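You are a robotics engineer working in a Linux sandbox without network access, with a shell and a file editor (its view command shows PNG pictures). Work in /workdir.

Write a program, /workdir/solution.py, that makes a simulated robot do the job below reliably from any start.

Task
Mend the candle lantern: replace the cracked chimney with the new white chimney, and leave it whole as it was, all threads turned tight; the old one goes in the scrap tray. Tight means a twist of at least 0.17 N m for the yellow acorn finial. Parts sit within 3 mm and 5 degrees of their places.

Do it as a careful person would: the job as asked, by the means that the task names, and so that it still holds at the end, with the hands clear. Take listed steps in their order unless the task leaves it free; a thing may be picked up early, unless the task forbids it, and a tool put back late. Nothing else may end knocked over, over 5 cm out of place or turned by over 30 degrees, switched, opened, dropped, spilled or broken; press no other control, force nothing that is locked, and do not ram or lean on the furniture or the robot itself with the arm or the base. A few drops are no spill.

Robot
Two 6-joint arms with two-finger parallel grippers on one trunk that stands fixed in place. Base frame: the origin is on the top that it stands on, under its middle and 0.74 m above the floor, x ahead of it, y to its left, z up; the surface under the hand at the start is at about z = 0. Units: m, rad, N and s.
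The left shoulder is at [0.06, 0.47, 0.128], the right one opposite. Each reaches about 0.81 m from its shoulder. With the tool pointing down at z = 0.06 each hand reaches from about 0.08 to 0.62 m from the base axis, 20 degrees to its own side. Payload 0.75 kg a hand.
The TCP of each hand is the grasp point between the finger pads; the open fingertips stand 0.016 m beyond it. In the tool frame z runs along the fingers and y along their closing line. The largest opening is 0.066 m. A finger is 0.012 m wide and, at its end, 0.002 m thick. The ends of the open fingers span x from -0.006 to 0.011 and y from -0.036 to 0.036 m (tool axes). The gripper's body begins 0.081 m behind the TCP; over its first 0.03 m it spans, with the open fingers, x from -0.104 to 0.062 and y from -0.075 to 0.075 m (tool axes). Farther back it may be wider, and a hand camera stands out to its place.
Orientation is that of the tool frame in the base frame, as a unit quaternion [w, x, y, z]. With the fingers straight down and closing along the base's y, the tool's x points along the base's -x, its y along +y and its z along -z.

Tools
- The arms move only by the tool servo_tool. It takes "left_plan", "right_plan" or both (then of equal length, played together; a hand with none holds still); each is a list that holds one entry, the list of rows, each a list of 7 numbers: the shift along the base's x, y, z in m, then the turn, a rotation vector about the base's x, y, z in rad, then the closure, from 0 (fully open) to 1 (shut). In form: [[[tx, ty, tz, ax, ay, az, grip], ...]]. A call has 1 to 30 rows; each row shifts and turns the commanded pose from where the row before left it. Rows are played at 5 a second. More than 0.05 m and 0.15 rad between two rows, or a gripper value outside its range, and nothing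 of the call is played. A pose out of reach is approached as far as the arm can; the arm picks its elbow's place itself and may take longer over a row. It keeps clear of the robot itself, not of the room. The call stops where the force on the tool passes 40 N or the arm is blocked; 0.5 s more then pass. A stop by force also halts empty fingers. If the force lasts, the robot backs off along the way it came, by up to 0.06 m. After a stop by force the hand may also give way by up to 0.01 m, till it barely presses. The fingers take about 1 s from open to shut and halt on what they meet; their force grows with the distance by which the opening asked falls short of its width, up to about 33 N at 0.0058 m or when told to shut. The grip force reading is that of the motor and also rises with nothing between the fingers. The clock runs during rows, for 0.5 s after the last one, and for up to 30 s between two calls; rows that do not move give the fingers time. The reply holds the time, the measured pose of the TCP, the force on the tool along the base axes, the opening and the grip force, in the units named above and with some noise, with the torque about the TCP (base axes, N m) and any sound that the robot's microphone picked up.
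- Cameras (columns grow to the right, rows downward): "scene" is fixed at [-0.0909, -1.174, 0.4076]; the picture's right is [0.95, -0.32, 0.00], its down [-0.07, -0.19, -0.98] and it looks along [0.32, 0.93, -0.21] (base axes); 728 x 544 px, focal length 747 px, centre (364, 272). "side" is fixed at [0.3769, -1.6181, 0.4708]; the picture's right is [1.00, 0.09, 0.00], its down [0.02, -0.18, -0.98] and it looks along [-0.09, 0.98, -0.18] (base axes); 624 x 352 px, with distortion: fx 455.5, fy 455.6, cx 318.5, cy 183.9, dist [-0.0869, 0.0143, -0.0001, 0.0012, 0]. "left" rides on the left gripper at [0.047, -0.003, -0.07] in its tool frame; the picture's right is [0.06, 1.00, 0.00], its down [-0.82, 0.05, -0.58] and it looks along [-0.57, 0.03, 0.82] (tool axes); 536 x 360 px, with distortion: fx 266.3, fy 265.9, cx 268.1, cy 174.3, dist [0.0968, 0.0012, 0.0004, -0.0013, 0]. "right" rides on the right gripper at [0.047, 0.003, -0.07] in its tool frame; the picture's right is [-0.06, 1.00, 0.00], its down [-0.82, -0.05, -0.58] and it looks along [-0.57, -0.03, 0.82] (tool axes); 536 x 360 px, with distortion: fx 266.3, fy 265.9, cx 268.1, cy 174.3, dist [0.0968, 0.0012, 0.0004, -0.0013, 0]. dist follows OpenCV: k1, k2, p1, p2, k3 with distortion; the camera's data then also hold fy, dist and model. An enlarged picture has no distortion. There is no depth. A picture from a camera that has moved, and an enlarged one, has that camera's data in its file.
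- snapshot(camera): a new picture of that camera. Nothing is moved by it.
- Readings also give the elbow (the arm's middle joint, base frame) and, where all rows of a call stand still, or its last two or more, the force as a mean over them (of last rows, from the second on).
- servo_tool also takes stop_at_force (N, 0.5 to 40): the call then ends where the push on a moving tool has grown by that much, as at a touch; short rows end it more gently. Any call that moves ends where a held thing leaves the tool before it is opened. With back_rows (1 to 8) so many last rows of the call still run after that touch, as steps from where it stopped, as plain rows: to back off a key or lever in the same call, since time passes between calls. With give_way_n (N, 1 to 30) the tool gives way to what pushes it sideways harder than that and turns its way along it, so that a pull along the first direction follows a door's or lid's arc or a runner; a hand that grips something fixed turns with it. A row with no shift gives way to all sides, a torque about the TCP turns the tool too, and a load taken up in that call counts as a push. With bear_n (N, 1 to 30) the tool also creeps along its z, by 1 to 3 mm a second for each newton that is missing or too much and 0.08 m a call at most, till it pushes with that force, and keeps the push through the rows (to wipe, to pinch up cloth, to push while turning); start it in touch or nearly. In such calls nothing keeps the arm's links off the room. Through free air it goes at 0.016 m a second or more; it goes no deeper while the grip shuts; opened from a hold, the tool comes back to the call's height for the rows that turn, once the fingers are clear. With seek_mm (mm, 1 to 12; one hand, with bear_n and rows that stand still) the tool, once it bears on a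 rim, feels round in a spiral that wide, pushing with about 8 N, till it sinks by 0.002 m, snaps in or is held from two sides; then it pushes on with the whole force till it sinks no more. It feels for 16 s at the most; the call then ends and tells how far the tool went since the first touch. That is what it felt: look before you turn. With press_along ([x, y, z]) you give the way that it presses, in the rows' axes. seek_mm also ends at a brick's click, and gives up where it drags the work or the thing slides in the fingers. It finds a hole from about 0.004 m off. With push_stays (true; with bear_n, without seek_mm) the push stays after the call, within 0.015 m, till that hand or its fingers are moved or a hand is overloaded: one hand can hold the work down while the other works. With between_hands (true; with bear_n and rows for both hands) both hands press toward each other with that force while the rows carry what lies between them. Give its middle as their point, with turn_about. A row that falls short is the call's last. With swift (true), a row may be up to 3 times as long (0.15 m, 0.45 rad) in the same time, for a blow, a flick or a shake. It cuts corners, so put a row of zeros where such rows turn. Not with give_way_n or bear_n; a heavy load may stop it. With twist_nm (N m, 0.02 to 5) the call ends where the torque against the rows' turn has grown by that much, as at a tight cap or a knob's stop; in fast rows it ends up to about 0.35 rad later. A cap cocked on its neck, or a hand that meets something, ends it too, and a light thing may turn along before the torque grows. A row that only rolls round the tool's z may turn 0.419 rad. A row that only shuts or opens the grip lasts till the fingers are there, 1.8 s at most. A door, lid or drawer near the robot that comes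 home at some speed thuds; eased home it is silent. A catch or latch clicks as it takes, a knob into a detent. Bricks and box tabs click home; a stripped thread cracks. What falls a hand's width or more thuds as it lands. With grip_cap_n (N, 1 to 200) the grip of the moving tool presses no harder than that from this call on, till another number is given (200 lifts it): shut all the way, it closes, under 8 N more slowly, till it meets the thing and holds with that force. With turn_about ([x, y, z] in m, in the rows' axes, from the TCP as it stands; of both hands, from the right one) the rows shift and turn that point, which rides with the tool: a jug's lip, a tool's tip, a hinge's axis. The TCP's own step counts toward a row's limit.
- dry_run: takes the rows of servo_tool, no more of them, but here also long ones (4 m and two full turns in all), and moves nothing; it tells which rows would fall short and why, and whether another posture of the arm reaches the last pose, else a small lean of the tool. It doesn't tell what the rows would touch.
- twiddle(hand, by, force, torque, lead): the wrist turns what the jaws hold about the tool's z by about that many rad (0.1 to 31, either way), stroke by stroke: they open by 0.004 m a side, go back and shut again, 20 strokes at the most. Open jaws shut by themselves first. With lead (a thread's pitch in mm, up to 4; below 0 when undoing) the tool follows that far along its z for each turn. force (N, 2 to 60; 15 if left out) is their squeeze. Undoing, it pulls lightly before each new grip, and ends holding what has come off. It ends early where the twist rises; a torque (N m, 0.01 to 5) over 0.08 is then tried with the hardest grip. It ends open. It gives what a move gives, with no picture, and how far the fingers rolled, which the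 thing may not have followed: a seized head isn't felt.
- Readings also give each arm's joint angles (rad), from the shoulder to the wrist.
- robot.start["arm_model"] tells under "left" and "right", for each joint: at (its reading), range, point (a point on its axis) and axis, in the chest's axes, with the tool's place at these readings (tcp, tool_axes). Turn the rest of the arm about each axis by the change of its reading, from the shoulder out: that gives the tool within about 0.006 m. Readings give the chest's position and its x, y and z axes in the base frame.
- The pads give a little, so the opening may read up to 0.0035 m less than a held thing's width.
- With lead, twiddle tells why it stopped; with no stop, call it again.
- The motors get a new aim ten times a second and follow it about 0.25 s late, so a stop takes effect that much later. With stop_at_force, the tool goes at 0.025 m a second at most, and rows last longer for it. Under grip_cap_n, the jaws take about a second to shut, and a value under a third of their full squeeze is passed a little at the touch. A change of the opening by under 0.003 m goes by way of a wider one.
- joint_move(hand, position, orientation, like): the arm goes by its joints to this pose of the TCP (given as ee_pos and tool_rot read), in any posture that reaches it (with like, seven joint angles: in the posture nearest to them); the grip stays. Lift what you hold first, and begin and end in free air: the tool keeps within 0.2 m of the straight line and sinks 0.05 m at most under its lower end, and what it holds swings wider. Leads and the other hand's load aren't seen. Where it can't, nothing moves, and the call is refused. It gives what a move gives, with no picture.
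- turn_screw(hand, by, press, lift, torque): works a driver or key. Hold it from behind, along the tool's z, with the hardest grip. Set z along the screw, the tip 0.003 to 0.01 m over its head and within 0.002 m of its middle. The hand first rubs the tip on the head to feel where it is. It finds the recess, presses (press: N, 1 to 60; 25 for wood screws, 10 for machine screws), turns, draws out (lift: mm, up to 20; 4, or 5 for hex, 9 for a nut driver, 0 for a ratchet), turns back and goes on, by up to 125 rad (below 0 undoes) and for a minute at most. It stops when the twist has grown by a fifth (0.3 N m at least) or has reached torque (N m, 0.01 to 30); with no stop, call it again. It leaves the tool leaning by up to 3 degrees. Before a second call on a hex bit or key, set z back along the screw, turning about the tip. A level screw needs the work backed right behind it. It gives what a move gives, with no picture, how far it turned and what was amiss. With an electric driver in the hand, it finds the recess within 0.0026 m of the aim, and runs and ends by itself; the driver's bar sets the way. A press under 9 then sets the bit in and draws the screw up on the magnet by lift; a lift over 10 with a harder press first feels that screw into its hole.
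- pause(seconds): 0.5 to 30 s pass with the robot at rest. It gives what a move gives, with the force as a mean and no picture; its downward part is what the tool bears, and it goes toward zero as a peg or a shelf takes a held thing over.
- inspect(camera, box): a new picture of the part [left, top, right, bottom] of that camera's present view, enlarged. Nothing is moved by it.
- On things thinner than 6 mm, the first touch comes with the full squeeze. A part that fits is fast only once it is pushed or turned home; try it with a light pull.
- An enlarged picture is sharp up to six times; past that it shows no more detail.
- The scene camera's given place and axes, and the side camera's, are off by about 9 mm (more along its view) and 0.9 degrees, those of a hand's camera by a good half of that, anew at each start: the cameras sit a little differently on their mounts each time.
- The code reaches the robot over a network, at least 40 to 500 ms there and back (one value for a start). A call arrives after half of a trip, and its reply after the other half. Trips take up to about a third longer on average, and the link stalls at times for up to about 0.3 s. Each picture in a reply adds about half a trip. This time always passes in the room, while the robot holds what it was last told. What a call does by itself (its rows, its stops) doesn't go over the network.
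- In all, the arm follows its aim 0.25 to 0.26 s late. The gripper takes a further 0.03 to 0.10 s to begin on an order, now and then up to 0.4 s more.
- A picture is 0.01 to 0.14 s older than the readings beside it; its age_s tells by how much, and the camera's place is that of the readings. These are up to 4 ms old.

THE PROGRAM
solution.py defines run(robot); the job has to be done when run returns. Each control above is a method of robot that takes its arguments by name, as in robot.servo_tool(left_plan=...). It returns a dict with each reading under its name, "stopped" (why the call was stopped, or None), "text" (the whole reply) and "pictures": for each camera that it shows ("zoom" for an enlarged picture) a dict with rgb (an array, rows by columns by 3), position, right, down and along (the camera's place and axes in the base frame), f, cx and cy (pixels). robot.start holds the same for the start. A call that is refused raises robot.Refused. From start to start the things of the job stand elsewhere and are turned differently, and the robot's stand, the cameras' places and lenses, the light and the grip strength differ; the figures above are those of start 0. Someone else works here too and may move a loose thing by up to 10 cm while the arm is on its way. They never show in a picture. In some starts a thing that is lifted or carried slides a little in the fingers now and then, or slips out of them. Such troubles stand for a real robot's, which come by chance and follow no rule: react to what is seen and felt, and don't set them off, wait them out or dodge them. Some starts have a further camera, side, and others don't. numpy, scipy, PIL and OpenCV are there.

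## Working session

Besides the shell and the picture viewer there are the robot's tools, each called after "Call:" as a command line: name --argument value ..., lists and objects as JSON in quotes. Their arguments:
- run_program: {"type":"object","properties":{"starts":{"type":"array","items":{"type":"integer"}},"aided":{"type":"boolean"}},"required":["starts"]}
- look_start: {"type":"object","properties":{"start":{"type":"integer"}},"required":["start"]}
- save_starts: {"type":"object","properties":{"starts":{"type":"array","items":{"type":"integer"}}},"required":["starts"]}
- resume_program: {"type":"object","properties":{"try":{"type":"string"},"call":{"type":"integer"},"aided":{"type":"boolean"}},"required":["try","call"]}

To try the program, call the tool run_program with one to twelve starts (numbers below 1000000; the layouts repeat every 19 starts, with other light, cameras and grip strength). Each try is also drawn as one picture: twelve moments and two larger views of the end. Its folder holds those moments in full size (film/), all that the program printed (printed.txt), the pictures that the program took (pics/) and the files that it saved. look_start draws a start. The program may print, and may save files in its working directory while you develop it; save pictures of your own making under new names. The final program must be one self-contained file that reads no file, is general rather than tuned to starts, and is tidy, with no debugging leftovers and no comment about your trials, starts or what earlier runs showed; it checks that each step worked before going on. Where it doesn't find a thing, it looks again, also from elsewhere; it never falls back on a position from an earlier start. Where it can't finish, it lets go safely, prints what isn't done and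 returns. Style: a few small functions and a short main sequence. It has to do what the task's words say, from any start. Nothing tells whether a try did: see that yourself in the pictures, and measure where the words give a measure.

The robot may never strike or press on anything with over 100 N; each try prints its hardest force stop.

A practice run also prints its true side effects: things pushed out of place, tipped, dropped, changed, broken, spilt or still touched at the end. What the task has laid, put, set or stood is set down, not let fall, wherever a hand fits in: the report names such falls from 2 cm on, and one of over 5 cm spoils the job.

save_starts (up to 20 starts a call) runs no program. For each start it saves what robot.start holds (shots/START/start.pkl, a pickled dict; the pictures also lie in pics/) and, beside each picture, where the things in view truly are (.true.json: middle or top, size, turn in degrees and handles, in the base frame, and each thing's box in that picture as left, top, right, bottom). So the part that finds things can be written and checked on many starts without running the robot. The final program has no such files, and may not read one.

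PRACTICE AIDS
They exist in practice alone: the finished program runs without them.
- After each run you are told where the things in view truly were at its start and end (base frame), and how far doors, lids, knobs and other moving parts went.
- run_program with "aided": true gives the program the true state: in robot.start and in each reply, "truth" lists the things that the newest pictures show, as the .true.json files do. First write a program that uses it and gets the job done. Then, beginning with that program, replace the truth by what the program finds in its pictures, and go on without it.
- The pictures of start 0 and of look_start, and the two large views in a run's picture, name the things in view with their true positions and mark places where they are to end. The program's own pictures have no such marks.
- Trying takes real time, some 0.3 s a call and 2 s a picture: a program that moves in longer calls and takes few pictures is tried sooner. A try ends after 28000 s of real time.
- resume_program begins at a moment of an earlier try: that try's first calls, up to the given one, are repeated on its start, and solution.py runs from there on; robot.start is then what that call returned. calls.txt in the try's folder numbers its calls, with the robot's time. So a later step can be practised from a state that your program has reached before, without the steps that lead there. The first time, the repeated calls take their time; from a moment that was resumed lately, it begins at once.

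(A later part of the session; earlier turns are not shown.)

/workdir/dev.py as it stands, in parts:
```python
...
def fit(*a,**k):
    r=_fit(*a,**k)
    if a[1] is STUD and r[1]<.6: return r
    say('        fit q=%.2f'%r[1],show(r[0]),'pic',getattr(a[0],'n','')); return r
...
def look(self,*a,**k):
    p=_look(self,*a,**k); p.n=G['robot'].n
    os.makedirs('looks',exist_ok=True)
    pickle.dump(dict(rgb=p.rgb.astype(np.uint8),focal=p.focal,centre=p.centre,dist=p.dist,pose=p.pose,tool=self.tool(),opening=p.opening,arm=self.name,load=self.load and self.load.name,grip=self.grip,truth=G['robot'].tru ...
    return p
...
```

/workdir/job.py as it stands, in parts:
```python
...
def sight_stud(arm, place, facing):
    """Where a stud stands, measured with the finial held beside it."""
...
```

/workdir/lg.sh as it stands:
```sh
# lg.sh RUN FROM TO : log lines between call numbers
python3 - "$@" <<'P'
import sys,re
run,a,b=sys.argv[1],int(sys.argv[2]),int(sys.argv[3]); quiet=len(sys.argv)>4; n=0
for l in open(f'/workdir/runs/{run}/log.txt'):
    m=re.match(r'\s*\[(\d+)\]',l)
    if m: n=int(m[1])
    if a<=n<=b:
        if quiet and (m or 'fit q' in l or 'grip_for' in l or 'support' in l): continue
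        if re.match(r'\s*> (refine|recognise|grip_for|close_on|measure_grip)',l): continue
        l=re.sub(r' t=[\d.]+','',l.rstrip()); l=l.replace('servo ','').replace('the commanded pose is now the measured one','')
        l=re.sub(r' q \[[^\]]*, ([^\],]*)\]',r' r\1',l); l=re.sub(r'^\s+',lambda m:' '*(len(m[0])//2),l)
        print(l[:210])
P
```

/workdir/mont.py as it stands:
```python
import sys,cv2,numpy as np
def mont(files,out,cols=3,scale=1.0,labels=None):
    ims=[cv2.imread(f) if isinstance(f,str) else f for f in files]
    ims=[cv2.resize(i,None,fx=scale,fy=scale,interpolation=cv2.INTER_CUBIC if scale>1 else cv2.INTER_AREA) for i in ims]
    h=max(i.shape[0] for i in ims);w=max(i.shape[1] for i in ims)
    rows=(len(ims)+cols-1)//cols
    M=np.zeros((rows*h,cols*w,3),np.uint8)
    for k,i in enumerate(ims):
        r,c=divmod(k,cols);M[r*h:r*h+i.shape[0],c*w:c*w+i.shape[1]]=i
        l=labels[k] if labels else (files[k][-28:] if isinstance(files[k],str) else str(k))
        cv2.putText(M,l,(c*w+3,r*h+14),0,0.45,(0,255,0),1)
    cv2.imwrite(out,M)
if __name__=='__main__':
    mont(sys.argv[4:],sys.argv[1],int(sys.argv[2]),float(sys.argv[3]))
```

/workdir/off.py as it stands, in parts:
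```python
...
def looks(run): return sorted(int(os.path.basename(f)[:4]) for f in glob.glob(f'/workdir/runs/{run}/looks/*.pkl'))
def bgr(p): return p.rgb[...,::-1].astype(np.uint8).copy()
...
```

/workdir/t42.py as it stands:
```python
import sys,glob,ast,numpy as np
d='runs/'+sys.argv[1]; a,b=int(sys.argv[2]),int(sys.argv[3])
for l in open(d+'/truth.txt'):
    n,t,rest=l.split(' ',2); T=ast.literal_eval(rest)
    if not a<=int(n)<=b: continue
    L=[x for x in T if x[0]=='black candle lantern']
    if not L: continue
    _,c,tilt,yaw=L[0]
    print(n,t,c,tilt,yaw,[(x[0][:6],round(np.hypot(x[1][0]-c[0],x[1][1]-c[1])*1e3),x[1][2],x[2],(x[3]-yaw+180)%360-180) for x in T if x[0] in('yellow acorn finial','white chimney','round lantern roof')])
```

```bash
cd /workdir; cat > tr.sh <<'E'
# tr.sh RUN K BEFORE AFTER: log round the K-th trouble
n=$(python3 - "$1" "$2" <<'P'
import sys,re
n=0;k=0
for l in open(f'/workdir/runs/{sys.argv[1]}/log.txt'):
    m=re.match(r'\s*\[(\d+)\]',l)
    if m: n=int(m[1])
    if l.startswith('!'):
        k+=1
        if k==int(sys.argv[2]): print(n); break
P
)
sh lg.sh $1 $((n-$3)) $((n+$4)) | cut -c1-165
E
for s in 50 49; do echo == $s; sh tr.sh 035_start$s 1 16 0; done
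```

```text
== 50
    [612] r  p [0.2045, -0.0301, 0.2046] r-2.848 F [1.8, 5.4, 0.3] Tz -0.01 w 0.0235 32.7
  > sight_stud right [203.6 -29.8 161.7] 4.1564 n=612
    [613] r  p [0.1949, -0.0446, 0.2032] r-2.843 F [3.4, 10.8, 2.6] Tz 0.01 w 0.0235 32.6
   settle True 1 [-0.5 -0.3 -0.  -4.3  7.9 -0.3]
    fit q=0.97 p[194.9 -44.3 207.4] tilt[-0.3 -0.8] yaw26.2 pic 614
    fit q=0.97 p[195.  -44.3 207.4] tilt[-0.2 -0.8] yaw26.2 pic 614
    fit q=0.97 p[195.  -44.3 207.4] tilt[-0.3 -0.8] yaw26.2 pic 614
   < measure_grip -0.0016 held p[195.1 -44.  184.4] tilt[-0.3 -0.8] yaw26.2 intool p[ -0.6  -0.1 -20.9] tilt[1.2 0.4] yaw148.0 TRUE [0.194, -0.045] z0.184 tilt1 yaw1
    fit q=0.88 p[204.  -29.3 161.7] tilt[0. 0.] yaw0.0 pic 615
    fit q=0.88 p[204.  -29.3 161.7] tilt[0. 0.] yaw0.0 pic 615
    fit q=0.88 p[204.  -29.3 161.7] tilt[0. 0.] yaw0.0 pic 615
    fit q=0.88 p[204.  -29.3 161.7] tilt[0. 0.] yaw0.0 pic 615
    fit q=0.88 p[204.  -29.3 161.7] tilt[0. 0.] yaw0.0 pic 615
    fit q=0.69 p[203.8 -29.4 161.7] tilt[-0.  0.] yaw0.0 pic 615
    fit q=0.88 p[204.  -29.3 161.7] tilt[0. 0.] yaw0.0 pic 615
    fit q=0.88 p[204.  -29.3 161.7] tilt[0. 0.] yaw0.0 pic 615
    fit q=0.88 p[204.  -29.3 161.7] tilt[0. 0.] yaw0.0 pic 615
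    fit q=0.69 p[203.6 -29.4 161.7] tilt[-0.  0.] yaw0.0 pic 615
    fit q=0.88 p[204.  -29.3 161.7] tilt[0. 0.] yaw0.0 pic 615
    fit q=0.88 p[204.  -29.3 161.7] tilt[0. 0.] yaw0.0 pic 615
    fit q=0.88 p[204.  -29.3 161.7] tilt[0. 0.] yaw0.0 pic 615
    fit q=0.88 p[204.  -29.3 161.7] tilt[0. 0.] yaw0.0 pic 615
    fit q=0.81 p[204.  -29.3 161.7] tilt[0. 0.] yaw0.0 pic 615
    fit q=0.88 p[204.  -29.3 161.7] tilt[0. 0.] yaw0.0 pic 615
    fit q=0.88 p[204.  -29.3 161.7] tilt[0. 0.] yaw0.0 pic 615
    fit q=0.88 p[204.  -29.3 161.7] tilt[0. 0.] yaw0.0 pic 615
    fit q=0.88 p[204.  -29.3 161.7] tilt[0. 0.] yaw0.0 pic 615
    fit q=0.81 p[203.9 -29.3 161.7] tilt[0. 0.] yaw0.0 pic 615
    fit q=0.88 p[204.  -29.3 161.7] tilt[0. 0.] yaw0.0 pic 615
    fit q=0.88 p[204.  -29.3 161.7] tilt[0. 0.] yaw0.0 pic 615
    fit q=0.88 p[204.  -29.3 161.7] tilt[0. 0.] yaw0.0 pic 615
    fit q=0.88 p[204.  -29.3 161.7] tilt[0. 0.] yaw0.0 pic 615
    fit q=0.88 p[204.  -29.3 161.7] tilt[0. 0.] yaw0.0 pic 615
    fit q=0.88 p[204.  -29.3 161.7] tilt[0. 0.] yaw0.0 pic 615
    fit q=0.88 p[204.  -29.3 161.7] tilt[0. 0.] yaw0.0 pic 615
    fit q=0.69 p[204.4 -29.6 161.7] tilt[0. 0.] yaw0.0 pic 615
    fit q=0.88 p[204.1 -29.3 161.7] tilt[0. 0.] yaw-0.0 pic 615
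    fit q=0.88 p[204.  -29.3 161.7] tilt[0. 0.] yaw0.0 pic 615
    fit q=0.88 p[204.  -29.3 161.7] tilt[0. 0.] yaw0.0 pic 615
    fit q=0.88 p[204.  -29.3 161.7] tilt[0. 0.] yaw0.0 pic 615
    fit q=0.88 p[204.  -29.3 161.7] tilt[0. 0.] yaw0.0 pic 615
    fit q=0.88 p[204.  -29.3 161.7] tilt[0. 0.] yaw0.0 pic 615
    fit q=0.69 p[204.3 -29.6 161.7] tilt[0. 0.] yaw0.0 pic 615
    fit q=0.88 p[204.  -29.3 161.7] tilt[0. 0.] yaw0.0 pic 615
    fit q=0.88 p[204.  -29.3 161.7] tilt[0. 0.] yaw0.0 pic 615
    fit q=0.88 p[204.  -29.3 161.7] tilt[0. 0.] yaw0.0 pic 615
    fit q=0.88 p[204.  -29.3 161.7] tilt[0. 0.] yaw0.0 pic 615
    fit q=0.88 p[204.  -29.3 161.7] tilt[0. 0.] yaw0.0 pic 615
    fit q=0.88 p[204.  -29.3 161.7] tilt[0. 0.] yaw0.0 pic 615
  < sight_stud [204.  -29.3 161.7]
  > lower right p[204.  -29.3 161.7] tilt[0. 0.] yaw26.2 0.0140 n=615
    [616] r  p [0.2043, -0.0304, 0.1958] r-2.854 F [-3.2, -8.8, -3.8] Tz 0.01 w 0.0235 32.9
    [617] r  p [0.203, -0.0294, 0.1953] r-2.85 F [-3.0, -9.8, -4.4] Tz 0.01 w 0.0235 32.9
    [618] r  p [0.2035, -0.029, 0.1953] r-2.852 F [0.2, 2.1, -1.8] Tz 0.0 w 0.0235 32.7
   settle True 3 [ 0.3 -0.5 -0.7  2.   1.7 -1.9]
    [619] r  p [0.2044, -0.0287, 0.1892] r-2.852 F [4.0, 11.2, 2.7] Tz 0.03 w 0.0235 32.8
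     support 0.7 z 170.4
    [620] r  p [0.2045, -0.0285, 0.1879] r-2.852 F [2.7, 10.5, 5.6] Tz 0.03 w 0.0235 33.5
     support 3.7 z 169.1
    [621] r  p [0.2045, -0.0287, 0.1879] r-2.85 F [3.3, 9.0, 8.1] Tz -0.02 w 0.0235 33.2
     support 6.4 z 169.1
    [622] r  p [0.2048, -0.0279, 0.1871] r-2.852 F [1.7, 3.9, 15.4] Tz -0.02 w 0.0235 32.8
     support 14.2 z 168.3
  < lower 0.0066
    [623] r {'twist_nm': 0.1} p [0.2048, -0.0301, 0.1876] r1.051 F [-0.3, 1.3, -0.1] Tz 0.0 w 0.0237 32.9 STOP stopped in row 12 (right hand): the torque grew by the
    [624] joint r  p [0.2056, -0.0292, 0.1874] r1.049 F [2.4, 7.7, 3.6] Tz 0.02 w 0.0237 32.8
 < start_thread right
 > regrip right finial 1 n=624
    [625] r  p [0.2056, -0.0292, 0.1872] r1.051 F [0.5, 3.5, 1.3] Tz -0.01 w 0.0237 32.8
    [626] r  p [0.2062, -0.0283, 0.187] r1.051 F [2.5, 7.0, 2.7] Tz -0.01 w 0.0361 0.1
    [627] r  p [0.205, -0.0299, 0.2013] r1.054 F [0.0, 0.7, -4.4] Tz -0.01 w 0.0361 0.0
    [628] r  p [0.2056, -0.0293, 0.2046] r-2.845 F [0.9, 4.1, -0.8] Tz -0.02 w 0.0361 0.0
    fit q=0.04 p[204.6 -30.  168.8] tilt[-0. -0.] yaw162.4 pic 629
    fit q=0.04 p[204.5 -30.  168.8] tilt[-0. -0.] yaw162.4 pic 629
  ! refine TROUBLE the finial is not where it was
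 ! regrip TROUBLE the finial is not where it was
! screw_on TROUBLE the finial is not where it was
> clear_hands  n=629
== 49
    [780] joint r  p [0.1586, -0.0542, 0.2661] r-0.028 F [2.6, 9.8, 3.0] Tz -0.01 w 0.0234 33.1
    [781] r  p [0.1586, -0.0547, 0.2076] r-0.031 F [2.5, 10.3, 1.8] Tz 0.03 w 0.0234 32.8
    [782] r  p [0.1587, -0.055, 0.2071] r-2.923 F [1.8, 5.6, 0.9] Tz 0.01 w 0.0234 33.4
  > sight_stud right [160.  -48.5 160.7] 4.2382 n=782
    [783] r  p [0.15, -0.0677, 0.2046] r-2.915 F [1.5, 8.0, 3.4] Tz -0.01 w 0.0234 33.5
   settle True 1 [-0.7  0.1 -0.8 -3.5  1.2  1.2]
    fit q=0.89 p[152.1 -64.7 205.3] tilt[-0.4 -0.4] yaw71.3 pic 784
    fit q=0.89 p[152.1 -64.7 205.3] tilt[-0.4 -0.4] yaw71.3 pic 784
    fit q=0.89 p[152.1 -64.7 205.3] tilt[-0.4 -0.4] yaw71.3 pic 784
   < measure_grip 0.0002 held p[152.3 -64.6 182.3] tilt[-0.4 -0.4] yaw71.3 intool p[  0.9  -0.1 -23.1] tilt[0.6 0.6] yaw-171.5 TRUE [0.15, -0.063] z0.183 tilt0 yaw49
    fit q=0.73 p[160.2 -46.8 160.7] tilt[0. 0.] yaw-0.0 pic 785
    fit q=0.67 p[160.2 -46.8 160.7] tilt[0. 0.] yaw-0.0 pic 785
    fit q=0.67 p[160.2 -46.8 160.7] tilt[0. 0.] yaw-0.0 pic 785
    fit q=0.67 p[160.2 -46.8 160.7] tilt[0. 0.] yaw-0.0 pic 785
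    fit q=0.67 p[160.2 -46.8 160.7] tilt[0. 0.] yaw-0.0 pic 785
    fit q=0.60 p[160.2 -46.8 160.7] tilt[0. 0.] yaw-0.0 pic 785
    fit q=0.67 p[160.2 -46.8 160.7] tilt[0. 0.] yaw-0.0 pic 785
    fit q=0.67 p[160.2 -46.8 160.7] tilt[0. 0.] yaw-0.0 pic 785
    fit q=0.67 p[160.2 -46.8 160.7] tilt[0. 0.] yaw-0.0 pic 785
    fit q=0.80 p[159.7 -46.6 160.7] tilt[0. 0.] yaw-0.0 pic 785
    fit q=0.60 p[160.2 -46.8 160.7] tilt[0. 0.] yaw-0.0 pic 785
    fit q=0.87 p[160.  -46.7 160.7] tilt[0. 0.] yaw-0.0 pic 785
    fit q=0.80 p[160.  -46.6 160.7] tilt[0. 0.] yaw-0.0 pic 785
    fit q=0.87 p[160.  -46.7 160.7] tilt[0. 0.] yaw-0.0 pic 785
    fit q=0.67 p[160.2 -46.7 160.7] tilt[0. 0.] yaw-0.0 pic 785
    fit q=0.67 p[160.2 -46.8 160.7] tilt[0. 0.] yaw-0.0 pic 785
    fit q=0.67 p[160.2 -46.8 160.7] tilt[0. 0.] yaw-0.0 pic 785
    fit q=0.87 p[160.  -46.7 160.7] tilt[0. 0.] yaw-0.0 pic 785
    fit q=0.80 p[159.8 -46.6 160.7] tilt[0. 0.] yaw-0.0 pic 785
    fit q=0.73 p[159.7 -46.6 160.7] tilt[ 0. -0.] yaw0.0 pic 785
    fit q=0.67 p[160.2 -46.8 160.7] tilt[0. 0.] yaw-0.0 pic 785
    fit q=0.60 p[160.2 -46.8 160.7] tilt[0. 0.] yaw-0.0 pic 785
    fit q=0.73 p[160.2 -47.  160.7] tilt[-0.  0.] yaw-0.0 pic 785
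    fit q=0.67 p[160.2 -46.8 160.7] tilt[0. 0.] yaw-0.0 pic 785
    fit q=0.67 p[160.2 -46.8 160.7] tilt[0. 0.] yaw-0.0 pic 785
    fit q=0.67 p[160.2 -46.8 160.7] tilt[0. 0.] yaw-0.0 pic 785
    fit q=0.73 p[160.2 -46.8 160.7] tilt[0. 0.] yaw-0.0 pic 785
    fit q=0.60 p[160.3 -47.1 160.7] tilt[-0.  0.] yaw-0.0 pic 785
    fit q=0.60 p[160.2 -46.8 160.7] tilt[0. 0.] yaw-0.0 pic 785
    fit q=0.67 p[160.2 -46.8 160.7] tilt[0. 0.] yaw-0.0 pic 785
  < sight_stud [160.  -46.7 160.7]
  > lower right p[160.  -46.7 160.7] tilt[0. 0.] yaw71.3 0.0140 n=785
    [786] r  p [0.1574, -0.0503, 0.1983] r-2.925 F [-1.5, -7.6, -2.6] Tz -0.02 w 0.0234 33.6
    [787] r  p [0.1582, -0.0501, 0.1982] r-2.927 F [-0.8, -6.2, -2.3] Tz -0.03 w 0.0234 32.7
   settle True 2 [-0.1  0.4 -1.2 -4.5  1.5  0.9]
    [788] r  p [0.1585, -0.0488, 0.1927] r-2.927 F [-0.2, -0.5, 2.4] Tz 0.01 w 0.0234 33.2
     support 2.2 z 170.4
    [789] r  p [0.1585, -0.049, 0.1901] r-2.927 F [1.7, 9.2, 4.5] Tz -0.01 w 0.0234 33.5
     support 2.6 z 167.8
    [790] r  p [0.1584, -0.0493, 0.1901] r-2.927 F [1.8, 7.0, 7.3] Tz 0.01 w 0.0234 33.5
     support 5.8 z 167.8
    [791] r  p [0.1587, -0.0487, 0.1893] r-2.927 F [1.7, 4.1, 16.8] Tz 0.0 w 0.0234 32.6
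     support 15.6 z 167.1
  < lower 0.0064
    [792] r {'twist_nm': 0.1} p [0.1631, -0.0513, 0.1881] r2.862 F [2.1, -0.8, 13.8] Tz 0.05 w 0.0234 33.4
 < start_thread right
 > regrip right finial 1 n=792
    [793] r  p [0.163, -0.0512, 0.1883] r2.862 F [1.1, 1.1, 0.5] Tz 0.0 w 0.0234 33.0
    [794] r  p [0.1626, -0.0512, 0.1883] r2.862 F [-0.5, 0.1, 0.1] Tz -0.01 w 0.0363 0.1
    [795] r  p [0.1622, -0.0526, 0.2015] r2.862 F [1.0, 1.4, -3.5] Tz -0.02 w 0.0363 0.0
    [796] r  p [0.1639, -0.0521, 0.2051] r-2.923 F [1.6, 6.5, 1.8] Tz 0.06 w 0.0363 0.2
    fit q=0.04 p[165.8 -49.9 166.2] tilt[ 0. -0.] yaw99.0 pic 797
    fit q=0.04 p[165.7 -49.9 166.2] tilt[ 0. -0.] yaw99.0 pic 797
  ! refine TROUBLE the finial is not where it was
 ! regrip TROUBLE the finial is not where it was
! screw_on TROUBLE the finial is not where it was
> clear_hands  n=797
```

```bash
cd /workdir && for s in 51 45; do echo == $s; sh tr.sh 035_start$s 1 12 12 | grep -v "fit q=0.[0-3].*tilt.*z0"; done
```

```text
== 51
    [672] l  p [0.1904, 0.0548, 0.1999] r2.923 F [-1.7, 8.2, -3.4] Tz 0.01 w 0.0234 33.0
    [673] l  p [0.1882, 0.0527, 0.2013] r2.929 F [-2.5, 8.1, -4.5] Tz -0.01 w 0.0234 32.9
   settle True 2 [ 0.2 -0.  -0.5  3.   0.5 -3.1]
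    [674] l  p [0.1888, 0.0514, 0.1984] r2.925 F [0.6, -1.8, 3.2] Tz 0.05 w 0.0234 32.8
     support 2.5 z 172.2
    [675] l  p [0.1888, 0.0512, 0.1952] r2.929 F [2.8, -8.7, 5.9] Tz 0.01 w 0.0234 33.0
     support 4.1 z 169.0
    [676] l  p [0.1887, 0.0511, 0.1952] r2.925 F [1.4, -6.3, 8.9] Tz 0.02 w 0.0234 32.9
     support 7.3 z 169.0
    [677] l  p [0.1888, 0.0486, 0.1929] r2.925 F [1.0, -7.9, 15.8] Tz 0.03 w 0.0234 32.7
     support 14.1 z 166.7
  < lower 0.0060
    [678] l {'twist_nm': 0.1} p [0.1825, 0.0492, 0.1914] r-2.869 F [-3.7, 2.5, 10.4] Tz 0.05 w 0.0234 33.1
 < start_thread left
 > regrip left finial 1 n=678
    [679] l  p [0.1827, 0.0496, 0.1932] r-2.875 F [-2.0, 7.0, -3.5] Tz -0.03 w 0.0234 32.6
    [680] l  p [0.1825, 0.0493, 0.1938] r-2.875 F [-2.0, 8.4, -4.1] Tz -0.01 w 0.0368 0.1
    [681] l  p [0.1826, 0.0489, 0.2059] r-2.883 F [-1.4, 3.6, -4.6] Tz 0.01 w 0.0368 0.2
    [682] l  p [0.1825, 0.048, 0.2082] r2.922 F [0.6, -2.1, 0.1] Tz 0.02 w 0.0368 0.0
    fit q=0.20 p[179.9  46.2 165.1] tilt[-0. -0.] yaw123.4 pic 683
    fit q=0.39 p[177.6  44.1 164.5] tilt[0. 0.] yaw123.4 pic 683
  ! refine TROUBLE the finial is not where it was
 ! regrip TROUBLE the finial is not where it was
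! screw_on TROUBLE the finial is not where it was
> clear_hands  n=683
    [684] l  p [0.1821, 0.0483, 0.2651] r2.922 F [-2.5, 8.7, -4.7] Tz 0.02 w 0.0368 0.1
> screw_on  finial n=684
 > go_to_finial  finial n=684
  > locate  left lantern n=684
    [685] l  p [0.1821, 0.0482, 0.2652] r2.922 F [-1.3, 5.8, -2.7] Tz 0.01 w 0.0659 0.1
    [686] l  p [0.2146, 0.0697, 0.2633] r0.028 F [3.8, -9.2, 3.3] Tz -0.01 w 0.0659 0.0
    [687] joint l  p [0.2144, 0.0703, 0.2634] r0.028 F [1.2, -4.0, -0.4] Tz -0.05 w 0.0659 0.0
    fit q=0.63 p[233.8  12.8   0.2] tilt[ 0.  -0.2] yaw-69.1 pic 688
   < recognise True p[233.8  12.8   0.2] tilt[ 0.  -0.2] yaw-69.1 TRUE [0.232, 0.016] z0.0 tilt0 yaw-70.0
  < grip_for p[ 0.  0. 23.] tilt[ 0. -0.] yaw175.9
  > hover left finial p[ 0.  0. 23.] tilt[ 0. -0.] yaw175.9 n=688
    [689] l  p [0.1859, 0.0525, 0.2682] r0.03 F [-1.4, 8.5, -4.4] Tz 0.0 w 0.0659 0.0
    [690] joint l  p [0.1859, 0.0524, 0.2682] r0.03 F [-0.3, 2.6, -1.4] Tz 0.0 w 0.0659 0.1
    [691] l  p [0.188, 0.0531, 0.2208] r0.021 F [2.3, -10.1, 3.9] Tz 0.02 w 0.0659 0.0
    fit q=0.00 p[185.7  51.8 164.9] tilt[ 0. -0.] yaw-69.1 pic 692
    fit q=0.02 p[185.6  51.8 164.9] tilt[ 0. -0.] yaw-69.1 pic 692
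   ! refine TROUBLE the finial is not where it was
  ! hover TROUBLE the finial is not where it was
 ! go_to_finial TROUBLE the finial is not where it was
! screw_on TROUBLE the finial is not where it was
> clear_hands  n=692
    [693] l  p [0.1876, 0.0533, 0.2658] r0.023 F [-2.3, 10.0, -5.0] Tz 0.0 w 0.0659 0.0
> screw_on  finial n=693
 > go_to_finial  finial n=693
  > locate  left lantern n=693
    [694] l  p [0.2136, 0.0699, 0.2655] r0.031 F [1.9, -4.7, 0.2] Tz -0.01 w 0.0659 0.1
== 45
    [610] joint r  p [0.4418, -0.1523, 0.1873] r-2.724 F [5.5, 3.2, 1.5] Tz -0.01 w 0.0234 33.3
    [611] r  p [0.4418, -0.1524, 0.1873] r-2.724 F [3.1, 3.3, 0.4] Tz 0.01 w 0.0234 32.8
    [612] r  p [0.4416, -0.1522, 0.1873] r-2.724 F [4.7, 3.9, 1.6] Tz -0.01 w 0.0363 0.1
    [613] r  p [0.4407, -0.1526, 0.2264] r-2.726 F [-9.7, -8.8, -6.0] Tz -0.03 w 0.0363 0.1
    [614] r  p [0.4411, -0.1517, 0.2642] r-2.723 F [-10.3, -8.0, -6.3] Tz 0.01 w 0.0363 0.0
CHECKPOINT 9 614
> screw_on  finial n=614
 > start_thread  finial n=614
  > pick  right finial n=614
   > locate  right finial n=614
    [615] r  p [0.4414, -0.152, 0.2642] r-2.723 F [-7.2, -6.3, -6.2] Tz 0.0 w 0.066 0.1
    [616] r  p [0.1879, -0.197, 0.2699] r-1.206 F [2.7, 6.0, 2.8] Tz 0.03 w 0.066 0.0
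    [617] r  p [0.0388, -0.2251, 0.2697] r-0.045 F [-0.6, 5.4, 3.5] Tz 0.02 w 0.066 0.0
    [618] joint r  p [0.0387, -0.2247, 0.2692] r-0.045 F [-0.6, 2.5, 3.5] Tz 0.02 w 0.066 0.1
    fit q=0.61 p[  30.7 -159.6   -0.3] tilt[ 0. -0.] yaw-64.0 pic 619
    < recognise True p[  30.7 -159.6   -0.3] tilt[ 0. -0.] yaw-64.0 TRUE [0.028, -0.165] z0.0 tilt0 yaw-67.0
   < grip_for p[ 0.  0. 23.] tilt[-0.  0.] yaw-23.7
   > grasp right finial p[ 0.  0. 23.] tilt[-0.  0.] yaw-23.7 n=619
    > hover right finial p[ 0.  0. 23.] tilt[-0.  0.] yaw-23.7 n=619
    [620] r  p [0.0325, -0.1606, 0.2586] r-0.052 F [1.6, -5.4, -4.3] Tz 0.04 w 0.066 0.1
    [621] joint r  p [0.0324, -0.1605, 0.2587] r-0.052 F [0.1, -5.4, -3.7] Tz 0.01 w 0.066 0.1
    [622] r  p [0.0299, -0.1636, 0.0553] r-0.042 F [-0.7, 1.5, 2.4] Tz 0.06 w 0.066 0.0
    fit q=0.00 p[  30.7 -159.6   -0.3] tilt[0. 0.] yaw-60.9 pic 623
    fit q=0.00 p[  30.7 -159.6   -0.3] tilt[0. 0.] yaw-60.9 pic 623
     ! refine TROUBLE the finial is not where it was
    ! hover TROUBLE the finial is not where it was
   ! grasp TROUBLE the finial is not where it was
  ! pick TROUBLE the finial is not where it was
 ! start_thread TROUBLE the finial is not where it was
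! screw_on TROUBLE the finial is not where it was
> clear_hands  n=623
    [624] r  p [0.0302, -0.1644, 0.1253] r-0.052 F [-0.4, 2.1, -5.5] Tz -0.02 w 0.066 0.0
    [625] r  p [0.0317, -0.1635, 0.1945] r-0.042 F [-0.3, 0.2, -3.2] Tz 0.01 w 0.066 0.0
    [626] r  p [0.031, -0.164, 0.2668] r-0.04 F [1.4, -4.3, -3.7] Tz 0.03 w 0.066 0.1
> screw_on  finial n=626
 > start_thread  finial n=626
  > pick  right finial n=626
   > locate  right finial n=626
    [627] r  p [0.0386, -0.2215, 0.2641] r-0.051 F [-0.8, 5.1, 3.2] Tz 0.0 w 0.066 0.2
    [628] joint r  p [0.0386, -0.2217, 0.264] r-0.051 F [-0.6, 5.5, 1.8] Tz -0.02 w 0.066 0.0
    fit q=0.06 p[  31.2 -160.    -0.3] tilt[ 0. -0.] yaw-60.9 pic 629
    fit q=0.65 p[  77.5 -110.2    0. ] tilt[0. 0.] yaw-60.9 pic 629
    < recognise True p[  77.5 -110.2    0. ] tilt[0. 0.] yaw-60.9 TRUE [0.075, -0.114] z0.0 tilt0 yaw-63.0
   < grip_for p[ 0.  0. 23.] tilt[-0.  0.] yaw-23.7
   > grasp right finial p[ 0.  0. 23.] tilt[-0.  0.] yaw-23.7 n=629
    > hover right finial p[ 0.  0. 23.] tilt[-0.  0.] yaw-23.7 n=629
    [630] r  p [0.0758, -0.1133, 0.2616] r-0.045 F [0.3, -6.5, -4.0] Tz -0.01 w 0.066 0.1
    [631] joint r  p [0.0759, -0.1132, 0.2617] r-0.045 F [0.3, -5.5, -3.6] Tz 0.02 w 0.066 0.1
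    [632] r  p [0.0771, -0.114, 0.0537] r-0.051 F [-0.4, 2.2, 2.9] Tz -0.06 w 0.066 0.0
    fit q=0.98 p[  79.5 -109.1    0.1] tilt[-0. -0.] yaw-69.0 pic 633
     < refine  p[  79.5 -109.1    0.1] tilt[-0. -0.] yaw-69.0 TRUE [0.075, -0.114] z0.0 tilt0 yaw-63.0
    [634] r  p [0.0768, -0.1142, 0.0534] r-0.054 F [-0.3, -0.6, 1.9] Tz 0.0 w 0.0362 0.1
   settle True 0 [ 0.8  1.   1.2  3.4 -0.8  0.1]
```

```bash
cd /workdir && sed -i "s/if a\[1\] is STUD and r\[1\]<.6: return r/if a[1] is STUD: return r/" dev.py && python3 - <<'E'
exec(open('/workdir/off.py').read())
L=[('035_start50',615),('035_start50',629),('035_start49',785),('035_start49',797),('035_start51',683),('035_start51',688),('035_start51',692)]
n=[k for k in looks('035_start51') if k<683][-1]; L.insert(4,('035_start51',n))
mont([bgr(look(r,n)) for r,n in L],'/workdir/v/a.png',3,labels=[f'{r} {n}' for r,n in L])
E
python3 t42.py 035_start50 610 640 | cut -c1-250; python3 t42.py 035_start49 780 803| cut -c1-250; python3 t42.py 035_start51 665 693| cut -c1-250
```

```text
614 1218.1 [0.182, -0.09, 0.084] 0 -139.0 [('white ', 1, 0.086, 0, 112.0), ('round ', 1, 0.189, 0, 0.0), ('yellow', 62, 0.175, 0, 136.0), ('yellow', 47, 0.199, 1, 154.0), ('yellow', 183, 0.016, 0, -39.0)]
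615 1218.1 [0.182, -0.09, 0.084] 0 -139.0 [('white ', 1, 0.086, 0, 112.0), ('round ', 1, 0.189, 0, 0.0), ('yellow', 62, 0.175, 0, 136.0), ('yellow', 47, 0.199, 1, 154.0), ('yellow', 183, 0.016, 0, -39.0)]
629 1244.2 [0.163, -0.078, 0.084] 0 -155.0 [('white ', 0, 0.086, 0, 112.0), ('round ', 1, 0.189, 0, 0.0), ('yellow', 62, 0.175, 0, 136.0), ('yellow', 223, 0.013, 90, -119.0), ('yellow', 206, 0.016, 0, -23.0)]
635 1259.0 [0.163, -0.078, 0.084] 0 -155.0 [('white ', 0, 0.086, 0, 112.0), ('round ', 1, 0.189, 0, 0.0), ('yellow', 62, 0.175, 0, 136.0), ('yellow', 223, 0.013, 90, -119.0), ('yellow', 206, 0.016, 0, -23.0)]
639 1273.5 [0.163, -0.078, 0.084] 0 -155.0 [('white ', 0, 0.086, 0, 112.0), ('round ', 1, 0.189, 0, 0.0), ('yellow', 62, 0.175, 0, 136.0), ('yellow', 223, 0.013, 90, -119.0), ('yellow', 206, 0.016, 0, -23.0)]
784 1597.9 [0.194, 0.003, 0.084] 0 -96.0 [('white ', 1, 0.086, 0, 39.0), ('round ', 1, 0.189, 0, -1.0), ('yellow', 61, 0.175, 0, 149.0), ('yellow', 62, 0.175, 0, 132.0), ('yellow', 79, 0.199, 0, 145.0)]
785 1597.9 [0.194, 0.003, 0.084] 0 -96.0 [('white ', 1, 0.086, 0, 39.0), ('round ', 1, 0.189, 0, -1.0), ('yellow', 61, 0.175, 0, 149.0), ('yellow', 62, 0.175, 0, 132.0), ('yellow', 79, 0.199, 0, 145.0)]
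797 1622.8 [0.194, 0.003, 0.084] 0 -97.0 [('white ', 1, 0.086, 0, 40.0), ('round ', 1, 0.189, 0, 0.0), ('yellow', 61, 0.175, 0, 150.0), ('yellow', 62, 0.175, 0, 133.0), ('yellow', 109, 0.013, 90, -55.0)]
802 1635.5 [0.194, 0.003, 0.084] 0 -97.0 [('white ', 1, 0.086, 0, 40.0), ('round ', 1, 0.189, 0, 0.0), ('yellow', 61, 0.175, 0, 150.0), ('yellow', 62, 0.175, 0, 133.0), ('yellow', 109, 0.013, 90, -55.0)]
670 1217.0 [0.231, 0.016, 0.084] 0 -70.0 [('white ', 0, 0.086, 0, -176.0), ('round ', 1, 0.189, 0, 0.0), ('yellow', 62, 0.175, 0, 150.0), ('yellow', 77, 0.195, 1, 148.0), ('yellow', 455, 0.016, 0, -60.0)]
671 1217.0 [0.231, 0.016, 0.084] 0 -70.0 [('white ', 0, 0.086, 0, -176.0), ('round ', 1, 0.189, 0, 0.0), ('yellow', 62, 0.175, 0, 150.0), ('yellow', 77, 0.195, 1, 148.0), ('yellow', 455, 0.016, 0, -60.0)]
683 1240.8 [0.232, 0.016, 0.084] 0 -70.0 [('white ', 1, 0.086, 0, -176.0), ('round ', 1, 0.189, 0, 0.0), ('yellow', 62, 0.175, 0, 150.0), ('yellow', 64, 0.18, 33, 174.0), ('yellow', 454, 0.016, 0, -60.0)]
688 1252.0 [0.232, 0.016, 0.084] 0 -70.0 [('white ', 1, 0.086, 0, -176.0), ('round ', 1, 0.189, 0, 0.0), ('yellow', 62, 0.175, 0, 150.0), ('yellow', 64, 0.18, 33, 174.0), ('yellow', 454, 0.016, 0, -60.0)]
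692 1258.0 [0.232, 0.016, 0.084] 0 -70.0 [('white ', 1, 0.086, 0, -176.0), ('round ', 1, 0.189, 0, 0.0), ('yellow', 62, 0.175, 0, 150.0), ('yellow', 64, 0.18, 33, 174.0), ('yellow', 454, 0.016, 0, -60.0)]
```

View /workdir/v/a.png

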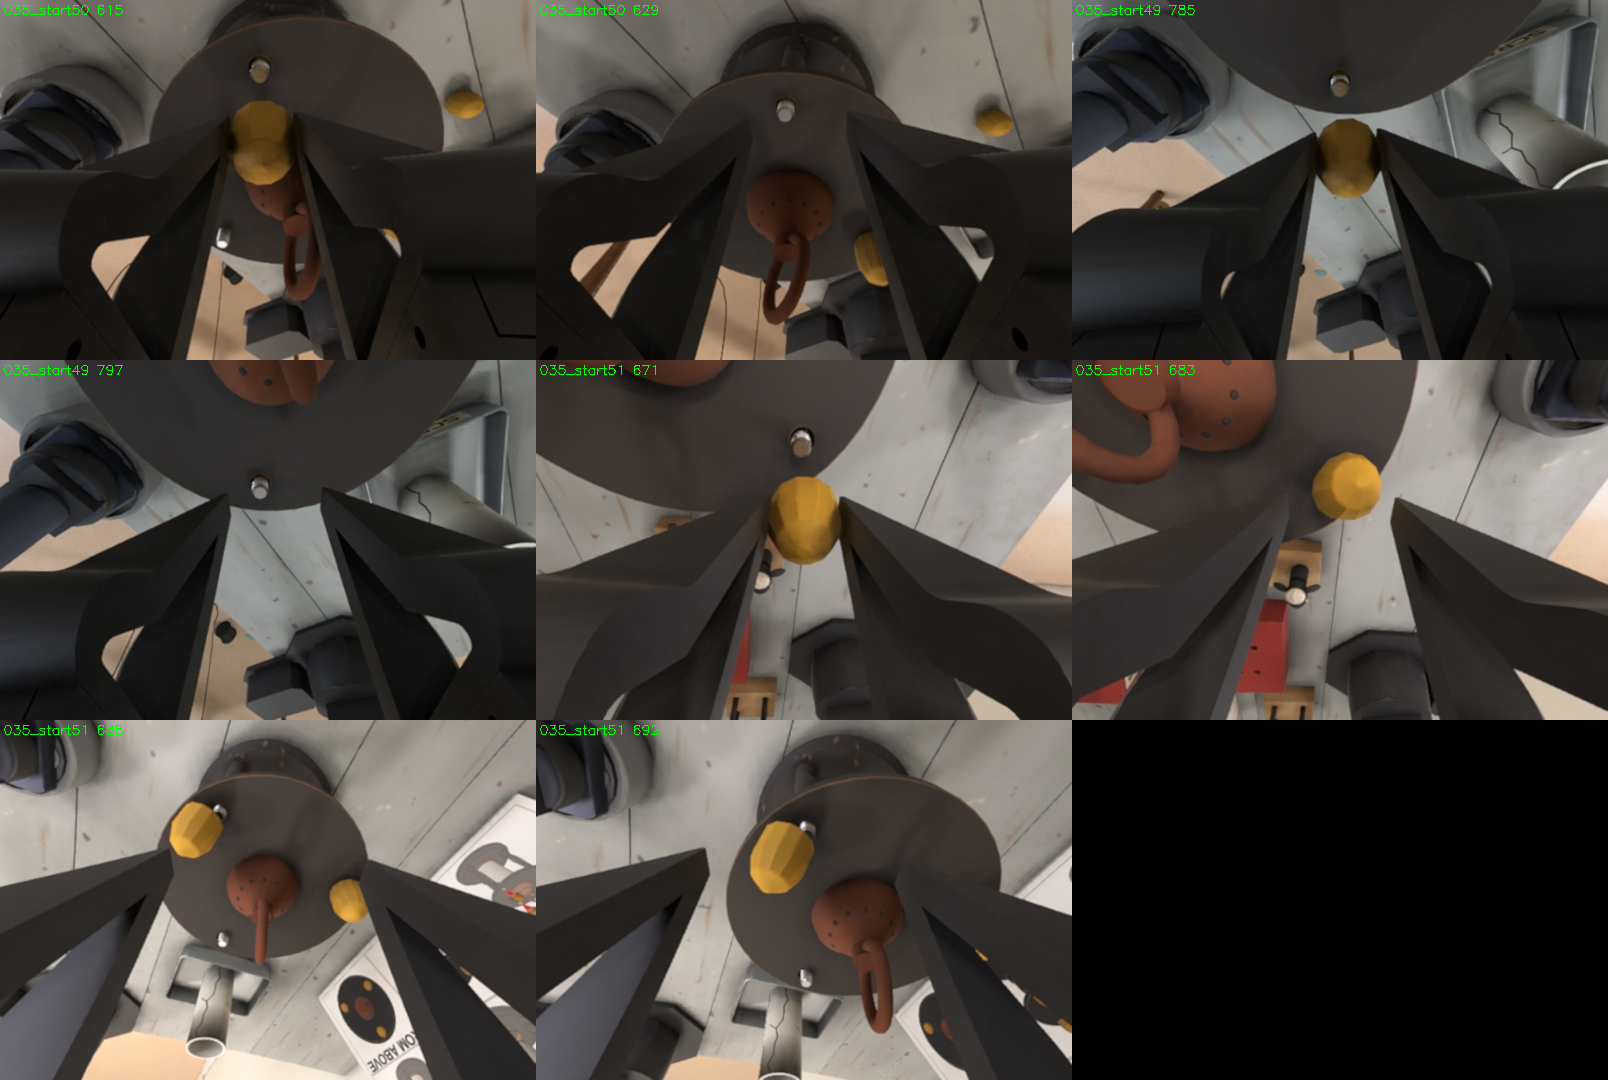

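```bash
cd /workdir && cat > t44.py <<'E'
import re,glob,sys,numpy as np
np.set_printoptions(precision=1,suppress=True,sign=' ',floatmode='fixed')
P=lambda l: np.array(re.search(r' p \[([^\]]*)\]',l)[1].split(','),float)*1e3
for d in sorted(sum((glob.glob(f'runs/{p}*') for p in sys.argv[1:]),[])):
    L=open(d+'/log.txt').read()
    for m in re.finditer(r'intool p\[([^\]]*)\] tilt\[([^\]]*)\][^\n]*\n(?:[^\n]*fit q[^\n]*\n)* *< sight_stud([^\n]*)\n(.*?)< lower ([-\d.]+)\n(.*?)(< start_thread|> sight_stud|! start_thread)(.{0,1500})',L.replace('> sight_stud','> sight_stud'),re.S) if 0 else re.finditer(r'intool p\[([^\]]*)\] tilt\[([^\]]*)\][^\n]*\n(?:[^\n]*fit q[^\n]*\n)* *< sight_stud([^\n]*)\n(.*?)< lower ([-\d.]+)\n(.*?)(< start_thread|> sight_stud|! start_thread)',L,re.S):
        lines=m[4].split('\n'); k=[i for i,l in enumerate(lines) if 'settle' in l][0]
        gap=np.array(re.search(r'\[([^\]]*)\]',lines[k])[1].split(),float)
        calls=[l for l in lines[:k] if re.match(r' *\[\d+\]',l)]
        after=[l for l in lines[k:] if re.match(r' *\[\d+\]',l)]
        if not calls: continue
        p0=P(calls[-1]); goal=p0+gap[:3]; side=1 if ' l t=' in calls[-1] else -1
        rad=(p0[:2]-[60,470*side]); rad/=np.linalg.norm(rad); R=np.array([rad,[-rad[1],rad[0]]])
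        S=re.findall(r'support ([-\d.]+) z ([\d.]+)',m[4]); zs=np.array([float(s[1]) for s in S])
        kc=np.argmax(zs<zs.min()+2.4 if 0 else zs<169.3)
        roll=m[6].split('\n')[0]
        rest=L[m.end():m.end()+3000]; und=re.search(r'< regrip ([-\d.]+)|(! regrip)',rest)
        out='RETRY' if 'sight' in m[7] else 'SLIP' if '!' in m[7] else 'FALL' if und[2] else 'ok '+und[1]+(' pulled' if 'comes_off' in m[6] else '')
        print(d[5:8],d[14:].ljust(2),'x%4.1f'%float(m[1].split()[0]),'t',np.array(m[2].split(),float),'touch',R@(P(after[kc])-goal)[:2],'press',R@(P(after[-1])-goal)[:2],'F%4.0f'%float(S[-1][0]),'h',m[5][3:],'roll',R@(P(roll)-goal)[:2],'dz%4.1f'%(P(roll)-P(after[-1]))[2],out)
E
python3 t44.py 032 033 035
```

```text
032 0  x-0.9 t [ 2.5  0.5] touch [ 0.3  0.4] press [ 0.3  0.4] F  13 h 059 roll [ 0.3  0.7] dz-2.1 ok 0.0063
032 0  x-0.2 t [ 1.8  1.4] touch [-0.2  0.0] press [-0.3 -0.1] F  13 h 064 roll [ 0.3  0.4] dz-2.6 ok 0.0064
032 0  x-0.2 t [ 2.0  0.3] touch [-0.2 -0.4] press [-0.1 -0.5] F  12 h 060 roll [ 1.1 -0.8] dz-2.3 ok 0.0062
032 15 x-0.2 t [ 2.2  0.6] touch [ 0.4  0.6] press [ 0.3  0.3] F   8 h 063 roll [-0.8  1.2] dz-1.0 ok 0.0062
032 15 x 0.5 t [ 1.1  0.5] touch [ 1.2  0.4] press [ 1.2  0.4] F   8 h 074 roll [ 0.4 -2.7] dz-0.1 RETRY
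032 15 x 0.6 t [ 2.1  0.6] touch [ 0.3  0.3] press [-0.1 -0.6] F   8 h 058 roll [ 0.4 -0.1] dz-1.3 ok 0.0060
032 15 x 0.6 t [ 2.0  0.6] touch [-0.2 -0.0] press [-0.3 -0.1] F  11 h 059 roll [ 0.3  2.2] dz-2.2 ok 0.0062
032 8  x-1.5 t [ 1.6 -0.2] touch [ 2.4  0.5] press [ 2.3  0.4] F   7 h 080 roll [ 0.5 -0.1] dz-1.5 ok 0.0067
032 8  x-0.6 t [ 2.8  0.5] touch [-1.3  0.1] press [-1.3  0.1] F   9 h 058 roll [-0.9 -0.1] dz-1.0 ok 0.0066
032 8  x-0.3 t [ 0.5  0.3] touch [-0.4  1.0] press [-0.4  1.0] F   6 h 070 roll [-0.3  0.5] dz-1.2 ok 0.0062
033 3  x-0.8 t [ 1.2 -0.1] touch [ 0.7  0.5] press [ 0.5  0.5] F  13 h 067 roll [ 0.4  0.5] dz-1.6 ok 0.0065
033 3  x-0.1 t [ 0.9  0.5] touch [-0.2 -0.5] press [-0.3 -0.5] F  10 h 064 roll [ 0.1 -0.1] dz-1.6 ok 0.0064
033 3  x-0.1 t [ 1.1  0.7] touch [ 0.9  0.3] press [ 0.8  0.6] F   9 h 076 roll [ 1.1 -1.4] dz 0.1 RETRY
033 3  x-0.1 t [ 1.5  1.2] touch [-0.2 -0.3] press [-0.3 -0.3] F  10 h 065 roll [-0.3  0.2] dz-2.6 ok 0.0062
033 39 x-1.2 t [ 2.2  0.1] touch [ 1.1 -0.4] press [ 1.1 -0.4] F  10 h 064 roll [ 0.9 -0.2] dz-1.6 ok 0.0065
033 39 x 0.1 t [ 1.0  0.5] touch [ 0.8 -0.4] press [ 0.9 -0.3] F   9 h 073 roll [ 0.2 -1.5] dz 0.1 RETRY
033 39 x-0.3 t [ 1.6  0.6] touch [ 0.9  0.3] press [ 0.7  0.3] F  16 h 061 roll [ 0.8  0.3] dz-2.0 ok 0.0061
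033 39 x-0.6 t [ 2.0 -0.1] touch [ 1.0  0.2] press [ 1.1  0.2] F  11 h 078 roll [-0.1 -2.6] dz-0.1 RETRY
033 39 x-0.0 t [ 2.1 -0.0] touch [ 0.4 -0.3] press [ 0.3 -0.4] F   8 h 061 roll [-0.3  0.3] dz-1.4 ok 0.0064
033 40 x-0.4 t [ 1.3  0.5] touch [ 0.7  0.2] press [ 0.4  0.5] F  10 h 064 roll [ 0.1  0.5] dz-1.3 ok 0.0063
033 40 x 0.8 t [ 0.5  0.6] touch [-0.0 -0.1] press [-0.1 -0.4] F   9 h 067 roll [ 0.1  0.2] dz-1.5 ok 0.0062
033 40 x-0.5 t [ 0.6  0.1] touch [-0.2 -0.3] press [-0.2 -0.3] F  12 h 072 roll [-0.2 -0.1] dz-1.2 ok 0.0065
033 45 x-0.4 t [ 1.4 -0.3] touch [ 0.5 -1.0] press [ 0.4 -1.0] F   9 h 063 roll [-0.1 -1.5] dz-0.9 ok 0.0065
033 45 x 1.0 t [ 0.2  0.5] touch [ 1.4 -0.4] press [ 2.2 -0.7] F  13 h 068 roll [ 1.2  2.4] dz-1.0 SLIP
033 47 x-0.9 t [ 1.3  0.4] touch [-0.4  0.3] press [-0.5  0.4] F  14 h 065 roll [-0.2  0.6] dz-1.7 ok 0.0064
033 47 x-0.8 t [ 1.8  0.4] touch [ 1.5 -0.2] press [ 1.3 -0.1] F   7 h 074 roll [ 0.3 -0.7] dz-1.6 ok 0.0065
033 47 x 0.5 t [ 0.2 -0.5] touch [-0.0  0.1] press [-0.2  0.1] F  10 h 071 roll [ 0.0 -0.1] dz-1.6 ok 0.0064
033 50 x-0.4 t [ 0.2  0.1] touch [-0.7 -0.1] press [-0.6 -0.2] F  13 h 070 roll [-0.1 -0.6] dz-1.1 ok 0.0066
033 50 x-0.9 t [ 0.7  0.2] touch [-0.2  0.2] press [ 0.0  0.2] F  11 h 072 roll [ 0.4 -0.2] dz-1.6 ok 0.0062
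033 50 x 1.2 t [ 0.9 -0.6] touch [-0.4  0.3] press [-0.2  0.7] F  12 h 055 roll [ 1.1  3.5] dz-2.4 FALL
033 52 x-0.2 t [ 1.9 -0.5] touch [-0.3 -0.4] press [-0.4 -0.4] F  12 h 063 roll [ 1.0 -0.2] dz-1.8 ok 0.0062
033 54 x 0.0 t [ 0.4 -0.5] touch [ 0.1  0.0] press [ 0.3  0.0] F  15 h 070 roll [ 0.5  0.1] dz-1.9 ok 0.0061
035 43 x-0.2 t [ 1.5  0.5] touch [-0.1 -0.1] press [-0.1 -0.1] F  11 h 063 roll [-0.2  0.4] dz-1.2 ok 0.0063
035 43 x 0.4 t [ 1.4  0.7] touch [ 0.6 -0.6] press [ 0.5 -0.5] F  13 h 054 roll [ 0.5 -0.4] dz-2.1 ok 0.0055
035 43 x-1.2 t [ 1.7  0.7] touch [-0.1 -0.1] press [-0.0 -0.2] F  15 h 064 roll [ 0.4 -0.6] dz-1.9 ok 0.0063
035 44 x 0.1 t [ 1.8 -0.7] touch [ 0.3 -0.1] press [ 0.1 -0.4] F   7 h 067 roll [-1.2 -0.6] dz-1.2 ok 0.0064
035 44 x-0.4 t [ 1.7 -1.3] touch [-1.0  0.8] press [-1.1  0.9] F  14 h 067 roll [-0.3  1.1] dz-2.5 ok 0.0061
035 44 x 0.5 t [ 0.8  0.6] touch [-0.1  0.3] press [-0.3  0.5] F  11 h 058 roll [ 0.6  1.6] dz-1.4 ok 0.0059
035 45 x-0.9 t [ 1.2 -0.7] touch [ 0.1 -0.5] press [ 0.1 -0.6] F  11 h 062 roll [ 1.0 -0.4] dz-1.6 ok 0.0062
035 45 x-0.7 t [ 1.2  0.8] touch [-0.3 -0.4] press [-0.3 -0.4] F  14 h 061 roll [ 0.2  0.5] dz-2.1 ok 0.0064
035 45 x 0.3 t [ 1.9 -0.5] touch [ 0.2  0.3] press [ 0.2  0.3] F  12 h 056 roll [ 0.2  0.3] dz-2.3 ok 0.0059
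035 48 x 0.2 t [ 2.0  1.0] touch [ 0.4  1.5] press [ 0.2  1.5] F  12 h 064 roll [ 1.1  2.9] dz-2.3 ok 0.0075
035 48 x-0.4 t [ 1.8  0.1] touch [-1.1 -0.4] press [-1.2 -0.5] F  11 h 070 roll [-0.7 -0.5] dz-1.9 ok 0.0064
035 48 x-0.0 t [ 1.5 -0.0] touch [ 0.3 -0.3] press [ 0.0 -0.4] F  15 h 065 roll [ 0.3 -0.1] dz-1.9 ok 0.0060
035 49 x-0.5 t [ 2.0 -0.1] touch [-0.6  0.2] press [-0.7 -0.2] F  13 h 063 roll [-0.7 -0.2] dz-2.0 ok 0.0057
035 49 x 0.3 t [ 1.0  0.7] touch [ 0.3 -0.3] press [ 0.3 -0.6] F  12 h 065 roll [ 1.2 -0.4] dz-1.8 ok 0.0063
035 49 x 0.9 t [ 0.6  0.6] touch [ 0.8 -0.2] press [ 1.1 -0.4] F  16 h 064 roll [-0.4 -5.2] dz-1.2 FALL
035 50 x 0.0 t [ 1.6 -0.2] touch [ 0.2 -0.6] press [-0.2 -0.7] F  13 h 063 roll [ 0.4 -0.8] dz-2.2 ok 0.0065
035 50 x-0.6 t [ 1.2  0.4] touch [ 1.2 -0.4] press [ 1.8 -0.5] F  14 h 066 roll [-0.3 -1.1] dz 0.5 FALL
035 51 x 0.0 t [ 1.4  0.7] touch [ 1.4 -0.1] press [ 1.5  0.0] F   9 h 076 roll [-0.0 -1.8] dz 0.0 RETRY
035 51 x 0.1 t [ 1.4  1.3] touch [ 1.9 -0.4] press [ 1.7 -0.3] F  10 h 082 roll [ 0.1 -1.7] dz-0.1 RETRY
035 51 x 0.1 t [ 1.9  0.9] touch [-0.2  0.0] press [-0.6  0.6] F  10 h 071 roll [-0.6  1.3] dz-1.9 ok 0.0062
035 51 x 0.1 t [ 1.2  0.1] touch [ 1.6 -0.1] press [ 4.0 -0.8] F  14 h 060 roll [ 1.6 -6.7] dz-1.5 FALL
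035 55 x-0.5 t [ 0.4  0.3] touch [-0.3  0.3] press [-0.5  0.2] F  15 h 075 roll [-0.2  0.2] dz-1.3 ok 0.0064
035 55 x 1.3 t [ 1.8  0.4] touch [-0.9  0.1] press [-0.9  0.1] F   7 h 063 roll [-1.0  1.3] dz-1.0 ok 0.0064
035 55 x 0.1 t [ 1.4 -0.3] touch [-0.6  0.4] press [-0.6  0.4] F  13 h 070 roll [-0.1  1.9] dz-2.0 ok 0.0065
```

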